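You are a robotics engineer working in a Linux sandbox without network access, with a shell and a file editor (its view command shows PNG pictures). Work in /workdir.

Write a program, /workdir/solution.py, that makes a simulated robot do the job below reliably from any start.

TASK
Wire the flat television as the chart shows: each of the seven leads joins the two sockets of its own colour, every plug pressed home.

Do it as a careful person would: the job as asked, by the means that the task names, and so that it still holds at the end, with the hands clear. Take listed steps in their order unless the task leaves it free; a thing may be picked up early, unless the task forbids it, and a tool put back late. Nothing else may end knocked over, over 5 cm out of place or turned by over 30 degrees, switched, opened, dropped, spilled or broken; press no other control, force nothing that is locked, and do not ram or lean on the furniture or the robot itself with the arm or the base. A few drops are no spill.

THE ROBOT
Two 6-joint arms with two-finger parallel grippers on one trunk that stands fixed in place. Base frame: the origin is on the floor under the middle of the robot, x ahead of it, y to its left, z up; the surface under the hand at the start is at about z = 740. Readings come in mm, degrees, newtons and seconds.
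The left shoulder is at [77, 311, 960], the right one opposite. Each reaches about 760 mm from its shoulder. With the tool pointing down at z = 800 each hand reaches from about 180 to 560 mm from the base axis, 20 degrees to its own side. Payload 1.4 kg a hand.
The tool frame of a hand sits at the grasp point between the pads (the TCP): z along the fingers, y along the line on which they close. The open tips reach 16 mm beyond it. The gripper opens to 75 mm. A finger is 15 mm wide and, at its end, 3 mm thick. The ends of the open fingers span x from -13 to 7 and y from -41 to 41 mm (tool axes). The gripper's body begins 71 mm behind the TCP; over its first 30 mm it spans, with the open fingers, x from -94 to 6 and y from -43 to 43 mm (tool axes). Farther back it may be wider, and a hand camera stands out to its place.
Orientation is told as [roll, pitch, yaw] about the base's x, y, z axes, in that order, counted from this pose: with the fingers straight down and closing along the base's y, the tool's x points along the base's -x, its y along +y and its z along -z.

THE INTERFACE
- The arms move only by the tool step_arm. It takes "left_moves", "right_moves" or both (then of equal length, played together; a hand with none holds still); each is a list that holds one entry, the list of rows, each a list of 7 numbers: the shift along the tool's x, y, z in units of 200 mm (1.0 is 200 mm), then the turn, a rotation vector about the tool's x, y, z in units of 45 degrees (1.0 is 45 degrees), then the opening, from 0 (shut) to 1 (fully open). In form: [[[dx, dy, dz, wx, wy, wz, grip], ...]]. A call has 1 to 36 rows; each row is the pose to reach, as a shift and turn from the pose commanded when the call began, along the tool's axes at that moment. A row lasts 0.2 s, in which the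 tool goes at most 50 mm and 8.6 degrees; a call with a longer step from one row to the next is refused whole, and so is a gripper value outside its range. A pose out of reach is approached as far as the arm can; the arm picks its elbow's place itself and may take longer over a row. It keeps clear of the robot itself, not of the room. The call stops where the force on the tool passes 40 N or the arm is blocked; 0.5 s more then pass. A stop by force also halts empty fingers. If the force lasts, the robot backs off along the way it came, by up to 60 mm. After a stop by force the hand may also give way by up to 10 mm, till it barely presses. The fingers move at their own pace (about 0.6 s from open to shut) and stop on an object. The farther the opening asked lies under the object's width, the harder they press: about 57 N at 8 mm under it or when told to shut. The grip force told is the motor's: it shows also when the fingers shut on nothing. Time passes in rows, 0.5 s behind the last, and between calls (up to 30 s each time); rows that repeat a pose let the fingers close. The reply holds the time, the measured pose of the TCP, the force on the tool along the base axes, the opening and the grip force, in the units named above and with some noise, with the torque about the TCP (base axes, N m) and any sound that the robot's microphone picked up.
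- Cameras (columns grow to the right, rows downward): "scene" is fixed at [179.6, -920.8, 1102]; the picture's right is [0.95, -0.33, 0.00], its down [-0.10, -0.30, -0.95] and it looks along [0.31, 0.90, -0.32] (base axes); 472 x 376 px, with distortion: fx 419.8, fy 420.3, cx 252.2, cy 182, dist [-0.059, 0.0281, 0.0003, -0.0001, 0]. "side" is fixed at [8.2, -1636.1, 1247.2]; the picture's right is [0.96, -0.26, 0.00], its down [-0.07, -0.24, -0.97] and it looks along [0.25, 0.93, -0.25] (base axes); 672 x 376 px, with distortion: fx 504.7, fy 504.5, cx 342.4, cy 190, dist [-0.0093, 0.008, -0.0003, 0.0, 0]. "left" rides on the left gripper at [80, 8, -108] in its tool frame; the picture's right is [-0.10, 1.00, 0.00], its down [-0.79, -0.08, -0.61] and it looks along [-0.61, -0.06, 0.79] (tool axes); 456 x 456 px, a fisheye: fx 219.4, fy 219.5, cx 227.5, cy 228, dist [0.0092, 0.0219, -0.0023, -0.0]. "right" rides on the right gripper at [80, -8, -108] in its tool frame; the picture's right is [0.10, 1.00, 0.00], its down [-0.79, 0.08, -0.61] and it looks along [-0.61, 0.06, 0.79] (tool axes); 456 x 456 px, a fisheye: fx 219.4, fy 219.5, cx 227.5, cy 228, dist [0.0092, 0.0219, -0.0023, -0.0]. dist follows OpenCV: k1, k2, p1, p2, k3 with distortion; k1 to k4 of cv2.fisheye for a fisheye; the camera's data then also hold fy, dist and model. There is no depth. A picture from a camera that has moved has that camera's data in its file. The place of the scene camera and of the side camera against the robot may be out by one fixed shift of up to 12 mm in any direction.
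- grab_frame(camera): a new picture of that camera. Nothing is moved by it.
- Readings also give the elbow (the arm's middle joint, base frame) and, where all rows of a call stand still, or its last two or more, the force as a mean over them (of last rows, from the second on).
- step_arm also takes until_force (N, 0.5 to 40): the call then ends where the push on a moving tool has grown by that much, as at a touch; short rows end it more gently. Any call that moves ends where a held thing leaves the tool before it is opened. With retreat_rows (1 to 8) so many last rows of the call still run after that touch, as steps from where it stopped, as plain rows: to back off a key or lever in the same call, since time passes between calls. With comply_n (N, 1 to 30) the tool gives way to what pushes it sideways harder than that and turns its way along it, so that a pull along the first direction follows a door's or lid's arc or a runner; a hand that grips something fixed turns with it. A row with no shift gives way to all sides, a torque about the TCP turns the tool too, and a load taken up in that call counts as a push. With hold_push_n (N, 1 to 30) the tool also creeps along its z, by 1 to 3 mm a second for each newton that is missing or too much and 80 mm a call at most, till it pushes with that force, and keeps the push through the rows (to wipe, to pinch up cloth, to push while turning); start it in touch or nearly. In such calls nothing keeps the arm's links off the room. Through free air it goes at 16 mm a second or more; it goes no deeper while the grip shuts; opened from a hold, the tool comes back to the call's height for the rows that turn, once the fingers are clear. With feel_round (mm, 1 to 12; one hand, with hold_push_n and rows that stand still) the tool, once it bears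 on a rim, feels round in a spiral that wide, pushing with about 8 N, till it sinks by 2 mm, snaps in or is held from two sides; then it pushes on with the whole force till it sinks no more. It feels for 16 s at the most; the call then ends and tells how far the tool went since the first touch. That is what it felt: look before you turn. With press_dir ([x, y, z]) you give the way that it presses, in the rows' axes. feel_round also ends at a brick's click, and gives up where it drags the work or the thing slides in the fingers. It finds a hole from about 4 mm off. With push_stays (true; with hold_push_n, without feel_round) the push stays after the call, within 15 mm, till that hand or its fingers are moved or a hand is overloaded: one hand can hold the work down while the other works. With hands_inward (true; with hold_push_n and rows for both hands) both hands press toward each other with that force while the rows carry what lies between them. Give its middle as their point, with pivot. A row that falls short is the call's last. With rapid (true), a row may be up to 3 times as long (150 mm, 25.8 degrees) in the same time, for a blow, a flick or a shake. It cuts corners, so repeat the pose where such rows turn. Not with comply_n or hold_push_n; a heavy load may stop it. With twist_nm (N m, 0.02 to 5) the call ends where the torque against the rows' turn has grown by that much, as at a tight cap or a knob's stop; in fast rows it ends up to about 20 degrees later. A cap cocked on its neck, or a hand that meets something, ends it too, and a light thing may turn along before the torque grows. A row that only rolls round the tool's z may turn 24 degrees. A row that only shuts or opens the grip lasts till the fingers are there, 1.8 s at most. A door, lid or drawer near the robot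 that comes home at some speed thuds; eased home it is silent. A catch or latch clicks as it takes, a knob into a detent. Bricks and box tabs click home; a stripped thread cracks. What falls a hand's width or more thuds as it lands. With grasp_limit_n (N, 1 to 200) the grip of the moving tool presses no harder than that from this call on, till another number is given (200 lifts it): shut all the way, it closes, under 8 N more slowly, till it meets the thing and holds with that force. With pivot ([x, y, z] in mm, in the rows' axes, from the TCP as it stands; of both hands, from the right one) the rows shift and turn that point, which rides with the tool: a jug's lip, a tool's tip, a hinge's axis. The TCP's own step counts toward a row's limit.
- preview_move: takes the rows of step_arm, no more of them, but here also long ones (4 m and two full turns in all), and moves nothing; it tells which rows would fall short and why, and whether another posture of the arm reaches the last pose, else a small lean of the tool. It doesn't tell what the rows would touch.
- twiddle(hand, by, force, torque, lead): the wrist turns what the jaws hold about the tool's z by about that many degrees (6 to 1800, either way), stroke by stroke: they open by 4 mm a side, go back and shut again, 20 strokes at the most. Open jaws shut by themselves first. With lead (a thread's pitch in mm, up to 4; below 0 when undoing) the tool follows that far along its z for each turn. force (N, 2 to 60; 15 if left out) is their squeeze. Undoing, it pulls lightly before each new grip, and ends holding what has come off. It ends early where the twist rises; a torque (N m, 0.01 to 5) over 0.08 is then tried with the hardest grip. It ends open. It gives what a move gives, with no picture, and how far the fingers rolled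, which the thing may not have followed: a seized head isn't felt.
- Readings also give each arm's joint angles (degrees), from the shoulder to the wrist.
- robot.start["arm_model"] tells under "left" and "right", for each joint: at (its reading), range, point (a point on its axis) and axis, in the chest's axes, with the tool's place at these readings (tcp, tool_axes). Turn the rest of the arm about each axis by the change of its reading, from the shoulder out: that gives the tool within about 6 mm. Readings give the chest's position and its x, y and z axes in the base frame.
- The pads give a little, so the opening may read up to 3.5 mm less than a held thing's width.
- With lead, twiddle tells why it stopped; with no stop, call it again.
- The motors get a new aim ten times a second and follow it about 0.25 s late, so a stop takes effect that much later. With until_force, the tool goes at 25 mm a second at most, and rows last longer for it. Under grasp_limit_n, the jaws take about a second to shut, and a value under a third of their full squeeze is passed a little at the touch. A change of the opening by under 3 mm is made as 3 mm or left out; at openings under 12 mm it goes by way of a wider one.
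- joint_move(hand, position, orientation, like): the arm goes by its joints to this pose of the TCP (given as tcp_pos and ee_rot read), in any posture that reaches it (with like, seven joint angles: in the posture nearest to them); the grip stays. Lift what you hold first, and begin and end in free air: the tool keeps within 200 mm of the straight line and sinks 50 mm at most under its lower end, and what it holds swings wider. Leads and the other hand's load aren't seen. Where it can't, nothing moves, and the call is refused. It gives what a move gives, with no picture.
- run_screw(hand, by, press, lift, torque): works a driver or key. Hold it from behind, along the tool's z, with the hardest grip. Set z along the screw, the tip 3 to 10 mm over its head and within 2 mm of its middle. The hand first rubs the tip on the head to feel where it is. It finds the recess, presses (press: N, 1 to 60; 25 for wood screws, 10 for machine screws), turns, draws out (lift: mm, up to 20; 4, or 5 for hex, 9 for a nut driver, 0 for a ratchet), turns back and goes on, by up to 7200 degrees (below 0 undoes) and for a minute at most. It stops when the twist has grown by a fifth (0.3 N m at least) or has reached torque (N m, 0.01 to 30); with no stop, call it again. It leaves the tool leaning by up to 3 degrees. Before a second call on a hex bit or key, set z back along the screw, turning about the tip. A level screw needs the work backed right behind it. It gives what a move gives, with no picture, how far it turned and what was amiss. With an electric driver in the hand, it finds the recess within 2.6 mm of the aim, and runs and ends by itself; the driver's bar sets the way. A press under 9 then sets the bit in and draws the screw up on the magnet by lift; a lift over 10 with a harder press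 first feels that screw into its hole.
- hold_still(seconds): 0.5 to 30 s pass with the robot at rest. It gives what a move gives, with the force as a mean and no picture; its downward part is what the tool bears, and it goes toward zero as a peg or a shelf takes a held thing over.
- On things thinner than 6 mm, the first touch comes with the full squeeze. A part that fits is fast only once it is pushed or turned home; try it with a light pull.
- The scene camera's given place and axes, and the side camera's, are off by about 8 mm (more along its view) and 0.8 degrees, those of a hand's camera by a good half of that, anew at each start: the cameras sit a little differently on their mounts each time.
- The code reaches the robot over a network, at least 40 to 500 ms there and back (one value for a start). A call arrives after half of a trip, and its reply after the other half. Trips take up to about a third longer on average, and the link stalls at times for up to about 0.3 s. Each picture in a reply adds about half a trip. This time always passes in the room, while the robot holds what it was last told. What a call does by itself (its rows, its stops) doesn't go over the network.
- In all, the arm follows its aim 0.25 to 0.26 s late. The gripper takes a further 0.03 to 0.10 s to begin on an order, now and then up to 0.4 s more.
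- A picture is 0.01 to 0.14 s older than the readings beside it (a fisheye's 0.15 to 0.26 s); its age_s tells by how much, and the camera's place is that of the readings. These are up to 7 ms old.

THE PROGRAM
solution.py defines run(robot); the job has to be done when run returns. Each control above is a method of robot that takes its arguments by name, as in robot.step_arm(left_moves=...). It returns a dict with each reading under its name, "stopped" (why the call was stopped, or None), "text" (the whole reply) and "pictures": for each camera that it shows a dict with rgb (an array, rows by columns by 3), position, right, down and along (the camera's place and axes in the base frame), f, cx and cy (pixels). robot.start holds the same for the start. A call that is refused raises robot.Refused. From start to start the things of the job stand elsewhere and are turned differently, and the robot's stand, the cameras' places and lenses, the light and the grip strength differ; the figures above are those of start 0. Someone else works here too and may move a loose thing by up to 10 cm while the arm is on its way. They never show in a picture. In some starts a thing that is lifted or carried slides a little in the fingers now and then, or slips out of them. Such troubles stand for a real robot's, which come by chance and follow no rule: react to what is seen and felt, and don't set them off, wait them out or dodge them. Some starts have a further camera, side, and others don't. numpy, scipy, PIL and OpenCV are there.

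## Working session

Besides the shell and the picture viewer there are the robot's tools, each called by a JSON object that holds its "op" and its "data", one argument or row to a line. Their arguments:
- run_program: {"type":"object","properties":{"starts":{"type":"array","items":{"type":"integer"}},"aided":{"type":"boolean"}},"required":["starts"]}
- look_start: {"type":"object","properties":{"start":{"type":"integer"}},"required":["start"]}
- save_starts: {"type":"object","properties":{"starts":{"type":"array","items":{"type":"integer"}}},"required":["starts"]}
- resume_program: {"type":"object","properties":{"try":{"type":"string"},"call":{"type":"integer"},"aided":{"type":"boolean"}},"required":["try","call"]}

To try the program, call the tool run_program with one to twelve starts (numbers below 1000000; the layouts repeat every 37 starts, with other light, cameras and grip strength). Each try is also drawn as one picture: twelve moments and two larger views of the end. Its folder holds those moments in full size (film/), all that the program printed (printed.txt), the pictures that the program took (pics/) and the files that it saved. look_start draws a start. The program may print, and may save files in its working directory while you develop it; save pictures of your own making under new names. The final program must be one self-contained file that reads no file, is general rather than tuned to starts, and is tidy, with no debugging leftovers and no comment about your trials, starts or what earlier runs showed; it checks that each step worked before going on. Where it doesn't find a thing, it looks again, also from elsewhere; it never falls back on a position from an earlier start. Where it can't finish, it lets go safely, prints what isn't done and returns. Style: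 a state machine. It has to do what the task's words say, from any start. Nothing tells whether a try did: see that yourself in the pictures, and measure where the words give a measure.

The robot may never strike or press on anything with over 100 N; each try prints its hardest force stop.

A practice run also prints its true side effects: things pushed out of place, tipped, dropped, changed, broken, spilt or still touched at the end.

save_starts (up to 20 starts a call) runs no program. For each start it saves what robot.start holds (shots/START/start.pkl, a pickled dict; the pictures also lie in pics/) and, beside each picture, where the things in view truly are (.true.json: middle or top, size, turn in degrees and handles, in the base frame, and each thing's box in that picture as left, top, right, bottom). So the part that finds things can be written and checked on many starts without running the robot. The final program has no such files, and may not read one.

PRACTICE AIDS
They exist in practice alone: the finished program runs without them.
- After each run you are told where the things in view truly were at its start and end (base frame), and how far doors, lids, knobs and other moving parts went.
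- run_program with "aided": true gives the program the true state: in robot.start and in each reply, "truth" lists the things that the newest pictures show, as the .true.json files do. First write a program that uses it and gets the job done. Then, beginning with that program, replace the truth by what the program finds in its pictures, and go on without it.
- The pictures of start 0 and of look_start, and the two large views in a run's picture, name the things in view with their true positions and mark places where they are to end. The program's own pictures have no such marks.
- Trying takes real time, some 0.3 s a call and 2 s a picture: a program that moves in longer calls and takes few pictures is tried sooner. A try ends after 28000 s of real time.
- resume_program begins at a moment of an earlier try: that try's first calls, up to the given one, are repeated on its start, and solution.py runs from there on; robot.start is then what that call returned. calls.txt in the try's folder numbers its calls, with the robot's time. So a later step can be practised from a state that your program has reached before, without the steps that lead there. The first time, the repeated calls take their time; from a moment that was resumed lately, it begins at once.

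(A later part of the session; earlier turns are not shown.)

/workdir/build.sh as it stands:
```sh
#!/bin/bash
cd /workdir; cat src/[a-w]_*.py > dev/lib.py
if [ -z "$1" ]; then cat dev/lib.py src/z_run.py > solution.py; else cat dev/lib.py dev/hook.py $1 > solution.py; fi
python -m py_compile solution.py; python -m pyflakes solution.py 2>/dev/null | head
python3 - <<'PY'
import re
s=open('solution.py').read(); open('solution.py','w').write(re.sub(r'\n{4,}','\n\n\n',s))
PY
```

```bash
cd /workdir && cat src/f_job.py
```

```text
# ---------------------------------------------------------------- the job

EMPTY_GAP, CABLE_GAP = 0.25, 4.0
TOUCH_HEIGHT = 1.6
# The views of the television from which an arm is calibrated: yaw, pitch, distance, and how far aside it looks.
SURVEY_VIEWS = ((0, 5, 360, 0), (-45, 20, 270, 0), (15, 0, 250, 70), (-90, 25, 230, -50), (-85, 45, 190, 0))
# The views in which each hand looks over the seated plugs: the point that it looks at, yaw and pitch.
INSPECTION_VIEWS = ((50, 90, 0, 10), (-50, 110, 0, 20), (-50, 110, -60, 10), (50, 70, -60, 25))
# Small turns of a grip that may bring it within the joints' limits.
NUDGES = np.array([*product((0, -2, 2, -4, 4), repeat=3)])
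MOST_SETBACKS, SETBACKS_PER_TURN = 24, 8

# Each go at a socket: how far behind and beside the slot's middle the tip lands, and how far the plug leans.
NARROW_LANDINGS = ((5, 2.6, LEAN), (5, 3, LEAN), (1.5, 2.6, LEAN + 3),
                   (8.5, 2.2, LEAN + 3), (5, 3.5, LEAN + 5), (-2, 2.6, LEAN))
WIDE_LANDINGS = ((5.5, 4, LEAN + 2), (5.5, 4, LEAN + 2), (2, 4, LEAN + 5),
                 (9, 4, LEAN - 2), (6, 4, LEAN + 9), (-1, 4, LEAN))
# Each push on a plug that has entered: the force, and the leans and spins through which the plug is rocked.
PUSHES = ((22, [(0, 0, 0)]), (24, [(0, 0, 5), (0, 0, -5), (0, 0, 0)]), (28, [(-4, 0, 0), (4, 3, 0), (0, -3, 0)]),
          (32, [(0, 0, 8), (0, 0, -8), (0, 0, 0)]), (37, [(0, 0, 0)]))


class Job(Cell):
    """The state machine: each state is a method that does one step, checks it, and returns the next state."""

    def __init__(self, robot):
        super().__init__(robot)
        self.order, self.lies, self.decoys, self.fallen, self.kinked = [], {}, [], set(), set()
        self.hand = self.wanted = self.berth = self.seen_tv = self.failed = None
        self.setbacks, self.grudges, self.in_a_row = Counter(), Counter(), 0
        self.depth = dict.fromkeys(HANDS, 0.0)

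    def run(self):
        state = self.survey
        while state:
            try:
                state, done = state(), state
                if done not in (self.decide, self.recover):
                    self.in_a_row = 0
            except (Setback, self.arms.robot.Refused, ArithmeticError, LookupError, ValueError) as setback:
                print(f"{self.colour or 'start'}, {state.__name__}: {setback}")
                self.setbacks[self.colour] += 1
                self.failed, self.in_a_row = state, self.in_a_row + 1
                state = self.recover if self.setbacks[self.colour] < MOST_SETBACKS + 6 else self.give_up
        missing = [colour for colour in SOCKETS if not self.wired(colour)]
        print(f"Not wired: {', '.join(missing)}." if missing else "All seven leads are wired.")

    def wired(self, colour):
        return {(colour, 0), (colour, 1)} <= self.room.seated

    def plugs_out(self):
        """How many of the seated plugs were heard to come out again."""
        return max(len(self.room.seated) - self.arms.plugs_home, 0)

    # ---- looking round and deciding

    def survey(self):
        """Calibrate cameras and arms on the television, find the leads, and settle their order."""
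        arms, room = self.arms, self.room
        for hand in HANDS:
            arms.jump(hand, PARK[hand])
        for hand in HANDS:
            arms.grip(hand, FULL_OPEN)
            for x in (330, 420, 500):
                if arms.calibrate(hand):
                    break
                self.look_at(hand, (x, 480 * SIDE[hand], TABLE_Z), 330)
        sightings = []
        for hand in HANDS:
            side = SIDE[hand]
            for yaw, pitch, distance, aside in SURVEY_VIEWS:
                known = any(seen[0] == hand for seen in sightings)
                view = self.look_at(hand, put(room.tv, [(0, aside * side, 0)])[0], distance, yaw * side, pitch)
                tv, found = find_tv(view, room.tv, 15 if known else 80)
                if found > 0.6:
                    sightings.append((hand, arms.joints(hand) - arms.offset[hand], inv(view.tool) @ tv))
                    offsets, room.tv = fit_offsets(sightings, tv)
                    arms.correct(offsets)
        if min(sum(seen[0] == hand for seen in sightings) for hand in HANDS) < 3:
            raise Setback("the television was not seen well enough")
        scores = dict.fromkeys(SOCKETS, 0.45)
        for x in (290, 500):
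            middle = place(room.tv)[1]
            self.travel({hand: self.viewpoint(hand, (x, middle + 340 * SIDE[hand], TABLE_Z), 360) for hand in HANDS})
            for view in [arms.look(hand) for hand in HANDS]:
                for colour in (colour for colour in SOCKETS if scores[colour] < 0.9):
                    path, score = find_lead(view, colour, room.on_table)
                    if score > scores[colour]:
                        scores[colour], self.lies[colour] = score, path.mean(0)
        self.order = plan_order(room)
        return self.decide

    def nearer(self, point):
        return "left" if point[1] > place(self.room.tv)[1] else "right"

    def decide(self):
        """Choose the lead, the way to wire it and the next step, from what is seated and what is held."""
        if not self.holds:
            waiting = self.waiting()
            if self.plugs_out() or not waiting:
                self.colour = None
                return self.inspect
            colour = min(waiting, key=lambda colour: self.setbacks[colour] // SETBACKS_PER_TURN)
            self.colour, self.in_a_row = colour, self.in_a_row * (colour == self.colour)
        ways = self.ways()
        if not self.holds:
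            self.berth = ways[0][1]
            return self.unplug if self.anchors() else self.fetch
        cost, self.berth, take = self.best_way(self.holds, ways)
        if cost > ways[0][0] + 5:
            return self.lay_down
        if not take:
            return self.seat
        self.hand, self.wanted, hanging = take
        return self.take_hanging if hanging else self.take_over

    def waiting(self):
        return [colour for colour in self.order if not self.wired(colour) and self.setbacks[colour] < MOST_SETBACKS]

    def ways(self):
        """The ways to wire the lead at hand, from the cheapest on; berths at which something went wrong cost more."""
        return sorted(((cost + self.grudges[first.name] + self.grudges[second.name], first, second)
                       for cost, first, second in wirings(self.room, self.colour)), key=lambda way: way[0])[:40]

    def best_way(self, holds, ways):
        """From these holds on: the least cost, the berth that is next to serve, and the take that comes before that."""
        choices = []
        for cost, *berths in ways:
            berths = [berth for berth in berths if berth.key not in self.room.seated]
            goals = tuple((berth.hand, berth.hold) for berth in berths)
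            effort, take = route(tuple(map(holds.get, HANDS)), goals, self.colour in self.kinked)
            choices.append((cost + effort, berths[0], take))
        return min(choices, key=lambda choice: choice[0])

    # ---- fetching a lead

    def locate(self):
        """Find the lead at hand; returns a view of it, its courses from each plug on, and the ground under it."""
        room, colour, fallen, best = self.room, self.colour, self.colour in self.fallen, (0.0,)
        beside = [flat_ground(np.array([x, place(room.tv)[1] + side * y, 0]))
                  for y in (300, 480) for x in (290, 500) for side in (1, -1)]
        spots = [*beside, *put(room.tv, [(0, 90, 0), (0, -90, 0)])]
        if colour in self.lies:
            spots = sorted([self.lies[colour] - 30 * X, *spots], key=lambda spot: norm(spot - self.lies[colour]))
        if not fallen:
            spots.sort(key=lambda spot: room.off_tv(spot) < -20)
        alike = [place(room.socket(name, index))
                 for name, index in product(SOCKETS, (0, 1)) if HUES.get(name) == HUES.get(colour)]

        def on_tv(points):
            """The sockets are left out, since they look like plugs of their colour."""
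            return (room.off_tv(points) < 5) & (norm(points[..., None, :] - alike).min(-1) > 17)

        for count, spot in enumerate(spots):
            hand, searches = self.nearer(spot), [(find_lead, room.on_table, flat_ground)]
            if room.off_tv(spot) < (60 if fallen else -20) and colour != "white":
                searches.append((find_lead, lambda points: on_tv(points) | room.on_table(points), room.ground))
            if fallen:
                searches += [(find_loose_plug, room.on_table, flat_ground), (find_loose_plug, on_tv, room.ground)]
            self.arms.opening[hand] = FULL_OPEN
            view = self.look_at(hand, room.ground(spot), 320)
            for find, allowed, ground in searches:
                if find == find_lead or best[0] < 0.8:
                    path, score = find(view, colour, allowed, ground, self.decoys)
                    if score > best[0]:
                        best = score, view, [path, path[::-1]] if find == find_lead else [path], ground
            if best[0] > max(0.74 - 0.04 * count, 0.5):
                break
        if best[0] < 0.35:
            self.decoys.clear()
            self.fallen.add(colour)
            raise Setback("the lead was not found")
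        self.lies[colour] = best[2][0].mean(0)
        return best[1:]

    def fetch(self):
        """Pick the lead up by one of its plugs."""
        arms, ways = self.arms, self.ways()

        @cache
        def effort(hand, hold):
            return self.best_way({hand: hold}, ways)[0] - ways[0][0] + 0.1 * self.in_a_row * RANDOM.normal()

        view, courses, ground = self.locate()
        picks = [(*self.plan_pick(hand, view, lying_plug(path), False, effort), hand, path)
                 for path in courses for hand in HANDS]
        cost, tool, _, hand, course = min(picks, key=lambda pick: pick[0])
        if cost > 8:
            self.decoys += [path[0] for path in courses]
            raise Setback("the lead lies out of reach")
        arms.opening[hand] = PICK_GAP
        self.travel({hand: shift(0, 0, 40) @ tool @ shift(0, 0, -35), OTHER[hand]: PARK[OTHER[hand]]})
        arms.glide(hand, tool @ shift(0, 0, -45))
        view = arms.look(hand)
        find = find_loose_plug if self.colour in self.fallen else partial(find_lead, whole=False)
        path, score = find(view, self.colour, lambda points: norm(points - course[0]) < 28, ground)
        plug, fit = (None, 0) if path is None else find_lying_plug(view, self.colour, path)
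        if score < 0.4 or self.in_a_row:
            self.decoys.append(course[0])
        if score < 0.4 and fit < 0.5:
            raise Setback("the lead is no longer there")
        plug = plug if fit > 0.4 else lying_plug(path)
        height = lying_plug(path)[2, 3] + 9 * ramp(abs(plug[2, 2]), 0.2, 1)
        plug = at_height(view, plug, height)

        def see(plug, _):
            view = arms.look(hand)
            seen = self.spot(view, plug, (5, 5, 4, 2, 2, 4))
            return None if seen is None else at_height(view, seen, height)

        _, tool, self.wanted = self.plan_pick(hand, view, plug, abs(plug[2, 0]) > 1.13 * abs(plug[2, 1]), effort)
        self.take(hand, plug, tool, see)
        arms.glide(hand, shift(0, 0, 30) @ arms.tool(hand), step=12)
        self.decoys = []
        over = place(tool) + (course[-1] - course[0]) * [0.55, 0.55, 0] + 285 * Z

        def rate(x):
            lifted = shift(over + x[:, :3]) @ attitude(heading(-tool[:3, 0]), x[:, 3])
            return self.room.strain(Posture.at(hand, lifted, 13)) + np.square(x / [200, 200, 60, 150]).sum(-1), lifted

        self.travel({hand: best_of(rate, [np.zeros(4)], np.array([50, 50, 15, 20.0]), 100)[1]}, load=False)
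        self.check_grasp(hand)
        return self.decide

    # ---- taking a plug

    def spot(self, view, plug, *spreads, plane=None):
        """The plug's pose in a picture, or None; it is sought more widely till it fits well.

        One picture hardly shows how its axis tilts toward the camera; that is settled by the plane in which a picture
        from another side showed the axis.
        """
        best, score = None, 0.4
        for spread in spreads:
            if score < 0.62:
                best, score = max((best, score), find_plug(view, self.colour, plug, spread), key=lambda fit: fit[1])
        if best is None:
            return None
        axis, line = best[:3, 2], np.cross(axis_plane(view, best), 0 * Z if plane is None else plane)
        if norm(line) > 0.4:
            tilt = turn(np.cross(axis, unit(line) * np.sign(line @ axis)), np.degrees(1))
            return frame((tilt @ best)[:3, :3], place(best))
        return best

    def take(self, hand, plug, goal, see, hanging=False):
        """Steer the open fingers to the wanted grip, and shut them; see(plug, back) looks for the plug on the way."""
        arms, wanted, target, unseen = self.arms, self.wanted, place(plug), 0
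        for back in (26, 12, 0, 0, 0, 0):
            better = self.plan_grip(hand, wanted, plug)[1] if hanging and back else goal
            if norm(untwist(inv(goal) @ better)[3:]) < 30:
                goal = better
            if back or norm(place(plug) - target) < 9:
                target = place(plug)
            elif hanging:
                # The gripper's body has met the cable; laid flatter, it stands back from it.
                goal = goal @ turn(Y, -3)
            goals = frame((turn(NUDGES) @ goal)[:, :3, :3], target) @ shift(-place(wanted.plug))
            goal = goals[np.argmin(lack(inverse(hand, goals)[1], 4) + np.square(NUDGES / 15).sum(-1))]
            if inverse(hand, goal)[1] < 2:
                raise Setback("the plug is out of reach")
            arms.close_in(hand, goal @ shift(0, 0, -back), arms.run_up(hand, goal, goal @ shift(0, 0, -16)))
            seen = see(plug, back)
            plug, unseen = (plug, unseen + 1) if seen is None else (seen, unseen)
            miss = norm(place(inv(arms.tool(hand)) @ plug - wanted.plug) / [2, 3, 2.5])
            if not back and miss < 1.2:
                break
        if miss > 3.5 or unseen > 2 and hanging:
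            raise Setback("the fingers do not get round the plug")
        hold = Hold(inv(arms.tool(hand)) @ plug)
        arms.grip(hand, 0)
        if not (self.holds or wanted.fills(arms.gap(hand))):
            wanted = Hold.usual(not wanted.wide, round(wanted.tilt))
        if not wanted.fills(arms.gap(hand)):
            self.let_go(hand, TAKE_GAP if hanging else PICK_GAP)
            raise Setback("the plug is not well between the fingers")
        self.holds[hand] = hold.squared(wanted.wide)

    def measure_grasp(self, hand, view, doubt):
        """Find how the plug sits in the fingers; returns whether it was made out.

        Its distance from the camera and its tilt show poorly, so they only change as far as they are in doubt.  A new
        pose has to fit better than the old one, since shadows and cables can mislead the fit.
< truncated lines 283-395 >
...ok(hand), plug, (slack + 1,) * 3 + (2, 2, 3))
            views = arms.look(hand), arms.look(giver)
            held = views[1].tool @ self.holds[giver].plug
            skew, fit = find_hands(views, place(plug - held), slack)
            return shift(skew) @ held if fit > 0.9 else None

        plug = see(held, 55)
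        self.take(hand, held if plug is None else plug, grip, see)
        self.let_go(giver, PICK_GAP)
        self.check_grasp(hand)
        return self.check_take()

    def check_take(self):
        if self.hand not in self.holds or not self.holds[self.hand].suits(self.wanted):
            raise Setback("the plug sits badly in the fingers")
        return self.decide

    # ---- seating a plug

    def track(self, hand):
        """Take a picture close to the television, and find the television in it anew."""
        view = self.arms.look(hand)
        tv, found = view.fit(TV_SHARP.outline, self.seen_tv, self.seen_tv, [10, 10, 10, 3, 3, 3], (6, 4, 3, 2, 2, 1.5))
        if found < 0.5:
            tv, found = max((tv, found), track_tv(view, self.room.tv, 5, 1.2), key=lambda fit: fit[1])
        if found < 0.42:
            moved, score = find_tv(view, self.room.tv, 80)
            x, y, *_, yaw = untwist(inv(self.room.tv) @ moved)
            if score > 0.6 and np.hypot(x, y) + 3 * abs(yaw) > 12:
                self.room.tv = self.room.tv @ shift(x, y, 0) @ turn(Z, yaw)
                raise Setback("the television has been moved")
        if found < 0.35:
            raise Setback("the sockets cannot be made out")
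        self.seen_tv = tv
        return view

    def sight(self):
        """Look at the held plug and its socket; returns the tip's place at the mouth, and the line of sight to it."""
        berth, hand = self.berth, self.berth.hand
        view = self.track(hand)
        if not (self.measure_grasp(hand, view, 0.05) and self.holds[hand].suits(berth.hold, 3)):
            raise Setback("the plug has shifted in the fingers")
        tip = put(view.tool @ self.holds[hand].plug, [PLUG_TIP * Z])[0]
        self.seen_tv = shift(self.depth[hand] * unit(tip - view.eye)) @ self.seen_tv
        tip, eye = put(inv(berth.mouth(self.seen_tv)), [tip, view.eye])
        return tip, unit(tip - eye)

    def tool_for(self, tip, lean=0, *turns):
        """The tool's pose for a pose of the plug; one held too flat keeps a lean, so the camera clears the board."""
        hold = self.holds[self.berth.hand]
        lean = max(lean, min(hold.tilt - FLAT_TILT - 4, 6))
        return self.berth.plug(self.seen_tv, np.array(tip, float), lean, *turns) @ inv(hold.plug)

    def bear(self, *stages):
        """Press the tip through stages, each (place at the mouth, leans, force, rows); returns whether it snapped."""
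        mouth = self.berth.mouth(self.seen_tv)
        pushes = [(self.tool_for(tip, *leans), put(mouth, [tip])[0], mouth[:3, :3] @ force, rows)
                  for tip, leans, force, rows in stages]
        self.arms.push(self.berth.hand, *pushes)
        return self.arms.snapped

    def land(self, aim, leans):
        """Set the leaning plug's tip down on a point of the socket's mouth; returns whether it got there."""
        hand, tool = self.berth.hand, self.tool_for(aim, *leans)
        away = self.arms.run_up(hand, tool, shift(0, 0, 10) @ tool)
        for count, height in enumerate((9, 7, 7, 7, 7)):
            self.arms.close_in(hand, self.tool_for(aim + height * Z, *leans), away)
            miss = norm((self.sight()[0] - aim - height * Z) / [3, 2.2, 3])
            if miss < 1 or count > 0 and miss > 8 - 1.3 * count:
                break
        if miss < 2.5:
            self.arms.close_in(hand, self.tool_for(aim, *leans), away)
        return miss < 2.5

    def feel(self, aim, leans):
        """Touch the mouth, which tells how far from the camera the tip truly is; returns whether it has landed well."""
        hand = self.berth.hand
        self.bear((aim, leans, (1, np.sign(leans[1]), -6), 2))
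        tip, way = self.sight()
        error = np.clip((tip[2] - TOUCH_HEIGHT) / way[2], -7, 7)
        self.depth[hand] = np.clip(self.depth[hand] + 0.8 * error, -9, 9)
        if abs(error) < 2.5:
            return True
        self.arms.glide(hand, self.tool_for(aim + 16 * Z, *leans), step=10)
        self.sight()
        return self.land(aim, leans)

    def enter(self, aim, leans):
        """Slide the tongue's low corner into a corner of the slot and stand the plug up; returns whether it is in.

        A tongue that the slot has not caught slides on, so that the hand ends far aside, or stays up on the rim.
        """
        across, along = self.berth.cornering(np.sign(leans[1]))
        halfway, upright = aim * (Y if self.berth.hold.wide else X), np.multiply(along, (0.6, 0.5, 1.3))
        if self.bear((aim, leans, (1, np.sign(leans[1]), -6), 2), (halfway, leans, across, 5),
                     (-1.5 * Z, leans, along, 5), (-1.5 * Z, leans, along, 1), (-3 * Z, (), upright, 7)):
            return True
        hand, mouth = self.berth.hand, self.berth.mouth(self.seen_tv)
        tip = put(inv(mouth) @ self.arms.tool(hand) @ self.holds[hand].plug, [PLUG_TIP * Z])[0]
        caught = norm(tip[:2] / [10, 7]) < 1 and tip[2] < 0
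        self.seen_tv = shift(mouth[:3, :2] @ tip[:2] * 0.7 * caught) @ self.seen_tv
        return caught

    def press(self):
        """Push the entered plug ever harder, rocking it, till it snaps, then fully home; returns whether it did."""
        home, thrust = (SEAT_HEIGHT - PLUG_TIP) * Z, self.berth.thrust(self.seen_tv)[1]
        for force, rocking in PUSHES:
            if self.arms.snapped or self.bear(*((home, leans, force * thrust, 4) for leans in rocking)):
                break
        last = [(home, (), min(force + 5, 30) * thrust, 3)] * 2 if self.arms.snapped else []
        return self.bear(*last, (home, (), 4 * thrust, 3), (home, (), thrust, 1))

    def seat(self):
        """Bring the held plug to its socket and press it home."""
        arms, berth, misses = self.arms, self.berth, 0
        hand, helper, sides = berth.hand, OTHER[berth.hand], berth.sides(self.room)
        self.seen_tv, arms.snapped = self.room.tv, False
        self.travel({hand: self.tool_for(HOVER * Z, LEAN, sides[0]),
                     helper: self.plan_escort(berth, sides) if helper in self.holds else PARK[helper]})
        arms.glide(hand, self.tool_for(35 * Z, LEAN, sides[0]))
        self.sight()
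        for count, (back, aside, lean) in enumerate(WIDE_LANDINGS if berth.hold.wide else NARROW_LANDINGS):
            side = sides[-(count % 3 == 2)]
            go = np.array([-back, -aside * np.sign(side), 0.5]), (lean, side)
            landed = self.land(*go)
            if landed and (count % 3 != 1 or self.feel(*go)) and self.enter(*go) and self.press():
                return self.release
            tool = arms.tool(hand)
            arms.glide(hand, tool, shift(0, 0, 12) @ tool, shift(0, 0, 24) @ tool, step=10)
            if not landed:
                misses, sides = misses + 1, sides[::-1]
                self.slacken(sides, misses)
        raise Setback("the plug does not go in")

    def slacken(self, sides, misses):
        """Something holds the hand back: see whether the cable has wound round a finger, and let it hang slacker."""
        hand, helper = self.berth.hand, OTHER[self.berth.hand]
        self.arms.sag[hand] = SAG.copy()
        for holder, hold in self.holds.items():
            if hold.tilt > 0 and is_wound(self.arms.look(holder), self.colour):
                self.holds[holder] = hold.unfit_to("hang")
        if misses > 1:
            raise Setback("the hand is held back")
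        if helper in self.holds:
            self.travel({helper: self.plan_escort(self.berth, sides, slack=50)})

    def release(self):
        """Let go of the plug that has snapped home."""
        self.room.seated.add(self.berth.key)
        self.let_go(self.berth.hand, 26)
        self.rise(self.berth.hand)
        return self.decide

    def rise(self, hand):
        """Lift a hand out from among the cables; where one holds it back, go down again and try from a little aside."""
        arms = self.arms
        low = shift(0, 0, 15) @ arms.tool(hand)
        for aside in (0 * Z, *45 * level(heading(low[:3, 2]) + np.array([0, 90, -90, 180]))):
            foot = shift(aside) @ low
            top = shift(0, 0, 60) @ foot
            arms.glide(hand, foot, top)
            lag = norm(put(arms.tool(hand), [0 * Z, CAMERA]) - put(top, [0 * Z, CAMERA])).max()
            if lag < 28 or inverse(hand, top)[1] < 0:
                break
            arms.glide(hand, foot, low)

    # ---- setbacks and the end

    def unplug(self):
        """Pull the lead's seated plug out again, as the way to get hold of its loose end."""
        arms, berth = self.arms, self.berth
        hand, self.seen_tv = berth.hand, self.room.tv
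        arms.opening[hand] = 32
        tool = berth.seated(self.seen_tv) @ inv(berth.hold.plug)
        self.travel({hand: tool @ shift(0, 0, -55), OTHER[hand]: PARK[OTHER[hand]]})
        away = arms.run_up(hand, tool, tool @ shift(0, 0, -16))
        for back in (28, 10, 0):
            self.track(hand)
            tool = berth.seated(self.seen_tv) @ inv(berth.hold.plug) @ shift(-1, 0, 2)
            arms.close_in(hand, tool @ shift(0, 0, -back), away)
        arms.grip(hand, 0)
        tool = arms.tool(hand)
        for force in (18, 23, 28, 33, 38, 38) if berth.hold.fills(arms.gap(hand)) else ():
            arms.push(hand, (tool, place(tool @ berth.hold.plug), force * Z, 5))
            if self.plugs_out():
                self.room.seated.discard(berth.key)
                self.holds[hand] = berth.hold
                arms.glide(hand, shift(0, 0, 110) @ tool)
                self.measure_grasp(hand, arms.look(hand), 3.0)
                return self.decide
        arms.glide(hand, tool)
        self.let_go(hand, 32)
        raise Setback("the plug does not come out")

    def lay_down(self):
        """Let go of the lead; unless one end is seated, put it on the table, on the side of the hand that holds it."""
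        hand = max(self.holds, key=self.arms.gap)
        if OTHER[hand] in self.holds:
            self.lower(OTHER[hand])
        if self.anchors():
            self.let_go(hand, 26)
            return self.decide
        x, y, _ = place(self.room.tv)
        end, way = np.array([max(x - 50, 300), y + 285 * SIDE[hand], TABLE_Z]), level(35 * SIDE[hand])
        outs = np.array([220, 220, 140, 65, 0])
        outs = outs if self.holds[hand].tilt > 0 else 220 - outs
        course = [shift(end + out * way + up * Z) @ attitude(heading(way), 0.18 * out)
                  for out, up in zip(outs, (270, 210, 140, 70, 25))]
        self.travel({hand: course[0], OTHER[hand]: PARK[OTHER[hand]]})
        self.arms.glide(hand, *course[1:])
        self.let_go(hand, 26)
        self.lies[self.colour] = end + 80 * way
        self.fallen.add(self.colour)
        return self.decide

    def recover(self):
        """Take stock of what is still held and step back; the longer a step fails, the further back it starts again."""
        arms, failed = self.arms, self.failed
        if not self.order:
            return self.survey if self.in_a_row < 4 else self.finish
        together = len(self.holds) == 2 and norm(place(arms.tool("left") - arms.tool("right"))) < 50
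        if failed == self.take_over and together:
            self.let_go(min(HANDS, key=lambda hand: (arms.gap(hand) > CABLE_GAP, hand != self.hand)), PASS_GAP)
        for hand in HANDS:
            tool = arms.tool(hand)
            if hand in self.holds and arms.gap(hand) < EMPTY_GAP:
                del self.holds[hand]
                self.lies[self.colour] = self.room.ground(place(tool))
                self.fallen.add(self.colour)
            if failed == self.seat and arms.snapped and hand == self.berth.hand:
                return self.release
            if hand not in self.holds and arms.opening[hand] < 20:
                arms.grip(hand, 26)
            if self.room.clearance(place(tool)) < 45:
                self.rise(hand)
            elif hand == self.hand and hand not in self.holds and failed in (self.take_hanging, self.take_over):
                arms.glide(hand, tool @ shift(0, 0, -45))
        self.learn(failed)
        stuck = self.in_a_row >= (6 if self.anchors() else 4) or self.setbacks[self.colour] >= MOST_SETBACKS
        if any(stuck or arms.gap(hand) < CABLE_GAP for hand in self.holds):
            return self.lay_down
        return self.decide

    def learn(self, failed):
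        """Note what a failed step tells about the berth, the lead and the holds, so that another way is taken."""
        if failed in (self.take_hanging, self.take_over, self.seat, self.unplug):
            self.grudges[self.berth.name] += 0.25
        if failed == self.take_hanging:
            self.kinked.add(self.colour)
        again = self.in_a_row >= 2
        for hand, hold in self.holds.items():
            if failed == self.seat and (again or "hang" in hold.unfit):
                self.holds[hand] = hold.unfit_to("seat" if hand == self.berth.hand else "hang")
            if failed == self.take_over and again and hand != self.hand and not self.anchors():
                self.holds[hand] = hold.unfit_to("pass")

    def inspect(self):
        """Look over the seated plugs; those are out that look so, and at least as many as were heard to come out."""
        room, ratings = self.room, {key: [0.8] for key in self.room.seated}
        for hand, (x, y, yaw, pitch) in product(HANDS, INSPECTION_VIEWS):
            self.arms.opening[hand], self.seen_tv = FULL_OPEN, room.tv
            with suppress(Setback):
                self.look_at(hand, put(room.tv, [(x, y * SIDE[hand], 0)])[0], 240, yaw * SIDE[hand], pitch)
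                view = self.track(hand)
                for (colour, index), seen in ratings.items():
                    rating = rate_plugged(view, colour, self.seen_tv @ shift(*SOCKETS[colour][index], 0))
                    seen += [] if rating is None else [rating]
        ranked = sorted((np.mean(seen), key) for key, seen in ratings.items())
        room.seated = {key for rating, key in ranked[self.plugs_out():] if rating > 0.1}
        self.setbacks.update(3 * [colour for colour, _ in ratings.keys() - room.seated])
        self.arms.plugs_home = len(room.seated)
        return self.decide if self.waiting() else self.finish

    def give_up(self):
        """Even putting the lead down keeps failing: open the hands where they are, and stand clear."""
        for hand in HANDS:
            with suppress(Setback, self.arms.robot.Refused):
                self.let_go(hand, 26)
        with suppress(Setback, self.arms.robot.Refused):
            self.finish()
        return None

    def finish(self):
        self.travel(PARK)
        return None
```

```bash
cd /workdir && cp -r src dev/src_043 && ./build.sh dev/x7.py && cp solution.py dev/sol_043.py && sed -n 280,398p src/f_job.py && cat dev/hook.py | head -150
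```

```text
        Its distance from the camera and its tilt show poorly, so they only change as far as they are in doubt.  A new
        pose has to fit better than the old one, since shadows and cables can mislead the fit.
        """
        hold = self.holds[hand]
        prior = view.tool @ hold.squared(hold.wide).plug

        def fit(play, along):
            tilt = play ** 2 / 3
            spread = (play, 0.5, along, 0.7, tilt, 0.7) if hold.wide else (0.5, play, along, tilt, 0.7, 0.7)
            plug, _ = find_plug(view, self.colour, prior, spread)
            return plug, edge_share(view, self.colour, plug)

        plug, found = fit(doubt, 2)
        moved, unmoved = norm(place(plug - prior)), edge_share(view, self.colour, prior)
        if unmoved > found + 0.1 - 0.05 * min(moved, 3):
            plug, found = prior, unmoved
        if found < 0.45 or moved > 2:
            for slid, better in (fit(3.0, along) for along in (2, 4)):
                better -= 0.06 + np.square(place(slid - prior) @ unit(place(prior) - view.eye) / 25)
                if better > found:
                    plug, found = slid, better
        seen, gap = Hold(inv(view.tool) @ plug, hold.unfit), self.arms.gap(hand)
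        if found < 0.25 or hold.fills(gap) and not seen.fills(gap):
            return False
        self.holds[hand] = seen
        return True

    def check_grasp(self, hand):
        """See whether a plug that was carried is still in the fingers, and how it sits now."""
        if self.arms.gap(hand) < CABLE_GAP:
            raise Setback("the plug has slipped out of the fingers")
        self.measure_grasp(hand, self.arms.look(hand), 0.7)

    def let_go(self, hand, opening):
        """Open a hand and draw it back."""
        self.holds.pop(hand, None)
        if self.arms.opening[hand] != opening:
            self.arms.grip(hand, opening)
        tool = self.arms.tool(hand)
        self.arms.glide(hand, tool @ shift(0, 0, -20), tool @ shift(0, 0, -45), step=15)

    def lower(self, hand, tool=None):
        """Let one hand's end of the lead down till it hangs from the other hand, which goes to this pose."""
        if tool is None:
            tool = self.plan_offer(OTHER[hand], Hold.usual(False, EASY_TILT))[1]
        self.travel({OTHER[hand]: tool, hand: self.plan_lowering(hand, tool)})
        self.let_go(hand, TAKE_GAP)
        self.setbacks[self.colour] += 0.5

    def take_hanging(self):
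        """A hand takes the plug that hangs from the other hand, which turns it till it can be gripped."""
        arms, hand, wanted, seen = self.arms, self.hand, self.wanted, None
        wide = (18, 18, 18, 14, 14, 60), (30, 30, 30, 25, 25, 60), (32, 32, 30, 50, 50, 60)
        close = (8, 8, 6, 8, 8, 25), (16, 16, 14, 18, 18, 60)

        def see(plane, plug, back):
            return self.spot(arms.look(hand), plug, (6, 6, 5, 3, 3, 12 + back / 2), (12, 12, 9, 9, 9, 30), plane=plane)

        for limit in np.arange(0.8, 1.7, 0.1):
            cost, tool, plug, grip = self.plan_offer(OTHER[hand], wanted, seen)
            if cost > 5:
                break
            if hand in self.holds:
                self.lower(hand, tool)
            arms.opening[hand] = TAKE_GAP
            self.travel({OTHER[hand]: tool, hand: self.plan_glance(hand, tool, plug, grip, aside=False)})
            arms.call("hold_still", seconds=1.5)
            view = arms.look(hand)
            seen = self.spot(view, plug, *wide)
            if seen is None:
                self.travel({hand: self.plan_glance(hand, tool, plug, grip)})
                view = arms.look(hand)
                seen = self.spot(view, plug, *wide)
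            if seen is None:
                raise Setback("the hanging plug is not to be seen")
            cost, grip = self.plan_grip(hand, wanted, seen)
            if cost > limit + 0.2:
                continue
            stations = [grip @ shift(0, 0, -45)]
            if abs(axis_plane(view, seen) @ grip[:3, 1]) > 0.75:
                stations.insert(0, self.plan_glance(hand, tool, seen, grip))
            for station in stations:
                plane = axis_plane(view, seen)
                self.travel({hand: station})
                view = arms.look(hand)
                better = self.spot(view, seen, *close, plane=plane)
                seen = seen if better is None else better
            cost, grip = self.plan_grip(hand, wanted, seen)
            if cost < limit and norm(untwist(inv(arms.tool(hand)) @ grip)[3:]) < 35:
                self.take(hand, seen, grip, partial(see, plane), hanging=True)
                if not self.measure_grasp(hand, arms.look(hand), 1.0):
                    self.let_go(hand, TAKE_GAP)
                return self.check_take()
        raise Setback("the hands cannot meet at the hanging plug")

    def take_over(self):
        """A hand takes the plug out of the other hand's fingers."""
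        arms, hand, giver = self.arms, self.hand, OTHER[self.hand]
        if hand in self.holds:
            self.lower(hand)
        cost, tool, grip = self.plan_pass(giver, self.wanted)
        if cost > 5:
            raise Setback("the hands cannot meet at the held plug")
        arms.opening[hand] = PASS_GAP
        self.travel({giver: tool, hand: grip @ shift(0, 0, -55)})
        self.check_grasp(giver)
        held = arms.tool(giver) @ self.holds[giver].plug
        grips = held @ turn(Z, [0, 180]) @ inv(self.wanted.plug)
        grip = grips[np.abs(grips - grip).sum((1, 2)).argmin()]

        def see(plug, back):
            """Hands on the same two faces see the plug; crosswise, a finger hides it, and they look at each other."""
            slack = 3 + back / 20
            if self.wanted.wide == self.holds[giver].wide:
                return self.spot(arms.look(hand), plug, (slack + 1,) * 3 + (2, 2, 3))
            views = arms.look(hand), arms.look(giver)
            held = views[1].tool @ self.holds[giver].plug
            skew, fit = find_hands(views, place(plug - held), slack)


# ---- development hooks
import pickle, time, traceback
np.set_printoptions(precision=1, suppress=True, linewidth=200)
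LOGF = open('log.txt', 'w'); LOOKS = []; J = [None]; NCALL = [0]; CAP = [99999]; WALL = Counter()
def log(*a):
    t = J[0].arms.reading['time_s'] if J[0] else 0
    print(f'{t:6.1f} #{NCALL[0]}', *a, file=LOGF, flush=True)
class Proxy:
    def __init__(s, r): s.r = r; s.start = r.start; s.Refused = r.Refused; s.truth = r.start.get('truth')
    def __getattr__(s, n):
        def f(**k):
            if NCALL[0] >= CAP[0]: raise RuntimeError('cap')
            t0 = time.time(); rep = getattr(s.r, n)(**k); NCALL[0] += 1; WALL[n] += time.time() - t0; WALL['n' + n] += 1
            if rep.get('truth'): s.truth = rep['truth']
            odd = [l for l in rep['text'].split('\n') if l and not l.startswith(('time_s', 'left_', 'right_', 'chest', 'stops so far', 'left joints allow', 'right joints allow', 'head pan'))]
            if odd and n != 'grab_frame': log('   TEXT', n, odd)
            return rep
        return f
_look = Arms.look
def look(s, h):
    v = _look(s, h); p = dict(s.picture); p['rgb'] = None
    v.rec = dict(n=NCALL[0], h=h, pic=p, tool=v.tool, mount=s.mount[h], gap=v.gap, bal=s.balance[h], fits=[], truth=s.robot.truth, state=STATE[0], colour=J[0].colour, tv=J[0].room.tv)
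    LOOKS.append(v.rec); return v
Arms.look = look
_fp = find_plug
def find_plug(view, colour, prior, spread):
    pose, f = _fp(view, colour, prior, spread); view.rec['fits'].append(('plug', colour, prior, np.array(spread), pose, f))
    T = [np.array(t['centre']) for t in view.rec['truth'] or [] if t['name'] == colour + ' plug']
    c = put(pose, [(0, 0, 3.5)])[0]
    log('   plug', view.rec['h'][0], f'{f:.2f}', 'in tool', place(inv(view.tool) @ pose), round(Hold(inv(view.tool) @ pose).tilt), round(roll_between(turn(Y, Hold(inv(view.tool) @ pose).tilt), inv(view.tool) @ pose)), 'd', untwist(inv(prior) @ pose), 'err', min((c - t for t in T), key=norm) if T else '')
    return pose, f
_fl = find_lead
def find_lead(view, colour, *a, **k):
    p, sc = _fl(view, colour, *a, **k); view.rec['fits'].append(('lead', colour, p, sc))
    if sc > .3: log('   lead', colour, round(sc, 2), p[0], p[-1])
    return p, sc
_flp = find_loose_plug
def find_loose_plug(view, colour, *a, **k):
    global find_plug
    keep, find_plug = find_plug, _fp
    try: p, sc = _flp(view, colour, *a, **k)
    finally: find_plug = keep
    view.rec['fits'].append(('lead', colour, p, sc))
    if sc > .2: log('   loose', colour, round(sc, 2), p[0], p[-1])
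    return p, sc
_ft = find_tv
def find_tv(view, *a):
    p, f = _ft(view, *a); view.rec['fits'].append(('tv', p, f)); log('   tv', round(f, 2), untwist(p)); return p, f
_op = optimise
def optimise(cost, centre, *a):
    t = time.process_time(); x, c = _op(cost, centre, *a)
    if c > .3: log('   opt', len(x), round(c, 2), x if len(x) < 7 else '', round(time.process_time() - t, 1))
    return x, c
STATE = ['']
def wrap(cls, name, after=None, state=False):
    f = getattr(cls, name)
    def g(s, *a, **k):
        if state: STATE[0] = name; log(name.upper(), s.colour, s.hand, round(s.wanted.tilt) if s.wanted and name[:4] == 'take' else '', s.berth.name if s.berth and name != 'recover' else '', {h: (round(v.tilt), round(v.front), 'wn'[not v.wide]) for h, v in s.holds.items()})
        try: r = f(s, *a, **k)
        except Setback as e:
            if state: log('SETBACK', e)
            raise
        except (ArithmeticError, LookupError, ValueError) as e:
            if state: log('ERROR', traceback.format_exc()); _print('ERROR', name, repr(e)[:100])
            raise
        if after: after(s, r, *a)
        return r
    g.__name__ = name; setattr(cls, name, g)
for n in ('survey', 'fetch', 'take_hanging', 'take_over', 'seat', 'release', 'unplug', 'lay_down', 'recover', 'finish', 'inspect'):
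    if hasattr(Job, n): wrap(Job, n, state=True)
def true_plug(j, near):
    T = [t for t in j.arms.robot.truth or [] if t['name'] == j.colour + ' plug']
    return min(T, key=lambda t: norm(np.array(t['centre']) - near)) if T else None
def _sight(s, r):
    b = s.berth
    LOOKS[-1]['fits'].append(('tv', s.seen_tv, 1)); LOOKS[-1]['berth'] = (b.hand, b.colour, b.index, b.yaw, b.hold.tilt)
    pl = s.arms.tool(b.hand) @ s.holds[b.hand].plug
    p = inv(b.mouth(s.seen_tv)) @ pl @ inv(inv(b.mouth(s.seen_tv)) @ frame(b.seated(s.seen_tv)[:3, :3]))
    t = true_plug(s, place(pl))
    log('  tip', r[0], 'h %.1f' % (r[0][2] - r[0][0] * r[1][2] / r[1][0]), 'rot', untwist(p)[3:], *(('true', b.mouth(s.seen_tv)[:3, :3].T @ (t['centre'] + 13.5 * pl[:3, 2] - place(b.mouth(s.seen_tv))), t['yaw'], t['tilt']) if t else ()))
wrap(Job, 'sight', _sight)
wrap(Job, 'press', lambda s, r: log(' PRESS', r))
wrap(Job, 'enter', lambda s, r, aim, leans: log(' ENTER', aim, leans, put(inv(s.berth.mouth(s.seen_tv)) @ s.arms.tool(s.berth.hand) @ s.holds[s.berth.hand].plug, [PLUG_TIP * Z])[0], bool(r)))
wrap(Arms, 'grip', lambda s, r, h, o: log('  grip', h, o, 'gap', s.gap(h), 'z', place(s.tool(h))))
wrap(Arms, 'push', lambda s, r, h, *st: log('  push', st[-1][2], 'F', np.array(s.reading[h + '_force'])))
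wrap(Job, 'plan_offer', lambda s, r, *a: log('  offer %.2f' % r[0], place(r[1]).round(), np.round(attitude_angles(r[1]))))
wrap(Job, 'plan_grip', lambda s, r, *a: log('  gripcost %.2f' % r[0]))
wrap(Job, 'plan_pass', lambda s, r, *a: log('  pass %.2f' % r[0], place(r[1]).round(), np.round(attitude_angles(r[1])), np.round(attitude_angles(r[2]))))
wrap(Job, 'plan_pick', lambda s, r, h, *a: r[0] < 9 and log('  pick', h, '%.2f' % r[0], place(r[1]).round(), round(r[2].tilt), r[2].wide))
wrap(Job, 'plan_lowering', lambda s, r, h, *a: log('  lower', h, place(r).round(), np.round(attitude_angles(r))))
wrap(Job, 'feel', lambda s, r, *a: log(' FEEL', s.depth))
wrap(Job, 'rise', lambda s, r, h: log('  rise lag', norm(put(s.arms.tool(h), [0 * Z, CAMERA]) - put(forward(h, s.arms.aim[h] - s.arms.sag[h]), [0 * Z, CAMERA]))))
_play = Arms.play
def play(s, rows, *a):
    try: _play(s, rows, *a)
    finally:
        if 'other arm' in s.reading['text']:
            P = {h: Posture(h, np.array(rows[h]) if h in rows else s.aim[h][None], 20) for h in HANDS}
            log('   ARMS dist', P['left'].distance(P['right'].balls, RADII).round())
Arms.play = play
import sys as _sys
COV = set()
def _line(code, n):
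    if code.co_filename == devrun.__code__.co_filename: COV.add(n)
    return _sys.monitoring.DISABLE
def devrun(robot, main):
    try:
        _sys.monitoring.use_tool_id(1, 'cov'); _sys.monitoring.register_callback(1, _sys.monitoring.events.LINE, _line); _sys.monitoring.set_events(1, _sys.monitoring.events.LINE)
    except Exception as e: log('nocov', e)
    t = time.process_time(); J[0] = Job(Proxy(robot))
    try: main(J[0])
    except Exception as e: print(repr(e)[:150]); log(traceback.format_exc())
    pickle.dump(LOOKS, open('L.pkl', 'wb')); open('cov.txt', 'w').write(' '.join(map(str, sorted(COV))))
    print('seated', len(J[0].room.seated), 'cpu', round(time.process_time() - t)); log('WALL', {k: round(v) for k, v in WALL.items()})
_print = print
def print(*a, **k):
    if k or not str(a[0]).split(',')[0] in (*SOCKETS, 'start'): _print(*a, **k)
LAYOUTS = {0: [('blu', 357, 267), ('blu', 600, 248), ('bro', 500, -335), ('bro', 706, -254), ('ora', 306, 286), ('ora', 524, 391), ('red', 470, -473), ('red', 712, -388), ('yel', 410, 295), ('yel', 666, 287)], 1: [('blu', 308, 380), ('blu', 533, 285), ('bro', 353, -213), ('bro', 565, -275), ('ora', 354, 487), ('ora', 595, 489), ('red', 315, -370), ('red', 570, -340), ('yel', 194, 406), ('yel', 450, 393)], 2: [('blu', 271, 285), ('blu', 514, 280), ('bro', 195, -192), ('bro', 387, -302), ('ora', 304, 448), ('ora', 534, 521), ('red', 299, -326), ('red', 546, -392), ('yel', 200, 376), ('yel', 455, 357)], 3: [('blu', 180, 354), ('blu', 423, 362), ('bro', 206, -185), ('bro', 423, -224), ('ora', 198, 542), ('ora', 440, 535), ('red', 380, -278), ('red', 636, -276), ('yel', 210, 389), ('yel', 466, 374)], 4: [('blu', 384, 263), ('blu', 627, 252), ('bro', 384, -377), ('bro', 604, -354), ('ora', 297, 327), ('ora', 518, 424), ('red', 472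, -375), ('red', 728, -390), ('yel', 380, 311), ('yel', 637, 297)], 5: [('blu', 202, 419), ('blu', 440, 364), ('bro', 307, -204), ('bro', 524, -246), ('ora', 201, 559), ('ora', 439, 517), ('red', 192, -275), ('red', 446, -244), ('yel', 306, 376), ('yel', 560, 370)], 6: [('blu', 231, 300), ('blu', 474, 318), ('bro', 389, -269), ('bro', 572, -145), ('ora', 201, 378), ('ora', 425, 468), ('red', 300, -302), ('red', 536, -399), ('yel', 298, 335), ('yel', 551, 376)], 7: [('blu', 256, 404), ('blu', 497, 367), ('bro', 309, -254), ('bro', 528, -283), ('ora', 401, 548), ('ora', 641, 518), ('red', 241, -363), ('red', 496, -333), ('yel', 227, 456), ('yel', 480, 414)], 8: [('blu', 275, 352), ('blu', 518, 356), ('bro', 281, -154), ('bro', 469, -271), ('ora', 391, 533), ('ora', 629, 491), ('red', 339, -317), ('red', 589, -264), ('yel', 342, 315), ('yel', 583, 402)], 9: [('blu', 332, 345), ('blu', 573, 311), ('bro', 526, -340), ('bro', 712, -221), ('ora', 329, 491), ('ora', 570, 465), ('red', 372, -355), ('red', 627, -383), ('yel', 337, 389), ('yel', 592, 359)], 10: [('blu', 414, 292), ('blu', 657, 276), ('bro', 296, -233), ('bro', 509, -287), ('ora', 480, 440), ('ora', 719, 406), ('red', 377, -330), ('red', 629, -283), ('yel', 281, 304), ('yel', 535, 335)], 11: [('blu', 393, 267), ('blu', 636, 271), ('bro', 461, -334), ('bro', 674, -274), ('ora', 448, 325), ('ora', 688, 292), ('red', 429, -430), ('red', 663, -326), ('yel', 293, 312), ('yel', 536, 234)], 12: [('blu', 435, 329), ('blu', 653, 427), ('bro', 429, -265), ('bro', 650, -257), ('ora', 281, 400), ('ora', 521, 427), ('red', 340, -361), ('red', 596, -367), ('yel', 409, 400), ('yel', 653, 322)], 13: [('blu', 302, 396), ('blu', 544, 368), ('bro', 296, -231), ('bro', 514, -193), ('ora', 398, 607), ('ora', 609, 489), ('red', 444, -226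), ('red', 671, -343), ('yel', 422, 421), ('yel', 678, 420)], 14: [('blu', 285, 349), ('blu', 528, 340), ('bro', 266, -243), ('bro', 486, -221), ('ora', 405, 438), ('ora', 645, 438), ('red', 405, -327), ('red', 657, -370), ('yel', 396, 358), ('yel', 541, 525)], 15: [('blu', 458, 318), ('blu', 697, 270), ('bro', 383, -230), ('bro', 581, -322), ('ora', 405, 431), ('ora', 644, 464), ('red', 405, -310), ('red', 659, -339), ('yel', 524, 370), ('yel', 766, 285)], 16: [('blu', 190, 387), ('blu', 433, 401), ('bro', 243, -229), ('bro', 462, -203), ('ora', 219, 618), ('ora', 443, 526), ('red', 382, -272), ('red', 637, -289), ('yel', 367, 428), ('yel', 604, 527)], 17: [('blu', 404, 246), ('blu', 647, 239), ('bro', 306, -314), ('bro', 520, -370), ('ora', 305, 344), ('ora', 544, 315), ('red', 396, -350), ('red', 644, -411), ('yel', 424, 295), ('yel', 658, 193)], 18: [('blu', 368, 380), ('blu', 611, 364), ('bro', 281, -149), ('bro', 493, -158), ('ora', 193, 547), ('ora', 434, 533), ('red', 327, -268), ('red', 572, -340), ('yel', 204, 389), ('yel', 447, 472)], 19: [('blu', 339, 286), ('blu', 581, 314), ('bro', 448, -288), ('bro', 668, -269), ('ora', 324, 432), ('ora', 559, 488), ('red', 320, -308), ('red', 576, -287), ('yel', 338, 341), ('yel', 576, 436)]}
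def layout(robot):
    mine = {(t['name'][:3], int(t['centre'][0]), int(t['centre'][1])) for t in robot.start.get('truth') or []}
    return max(LAYOUTS, key=lambda k: len(mine & set(LAYOUTS[k])))
_fh = find_hands
def find_hands(views, skew, slack):
    s, f = _fh(views, skew, slack); log('   hands %.2f' % f, 'skew', skew, '->', s, 'giver in tool', put(inv(views[0].tool), [place(views[1].tool) + s])[0])
    views[0].rec['hands'] = (s, f); return s, f
_rp = rate_plugged
def rate_plugged(view, colour, socket):
    r = _rp(view, colour, socket)
    if r is not None: view.rec.setdefault('rated', []).append((colour, int(np.argmin([norm(place(socket) - place(J[0].room.socket(colour, i))) for i in (0, 1)])), r))
    return r
def _insp(s, r):
    R = {}
    for l in LOOKS[-16:]:
        for c, i, v in l.get('rated', []) if l['state'] == 'inspect' else []: R.setdefault(c[:3] + str(i), []).append(v)
    log(' RATED', len(s.room.seated), ' '.join(f'{k}:{np.mean(v):.2f}/{len(v)}' for k, v in sorted(R.items(), key=lambda kv: np.mean(kv[1]))))
wrap(Job, 'inspect', _insp)
```

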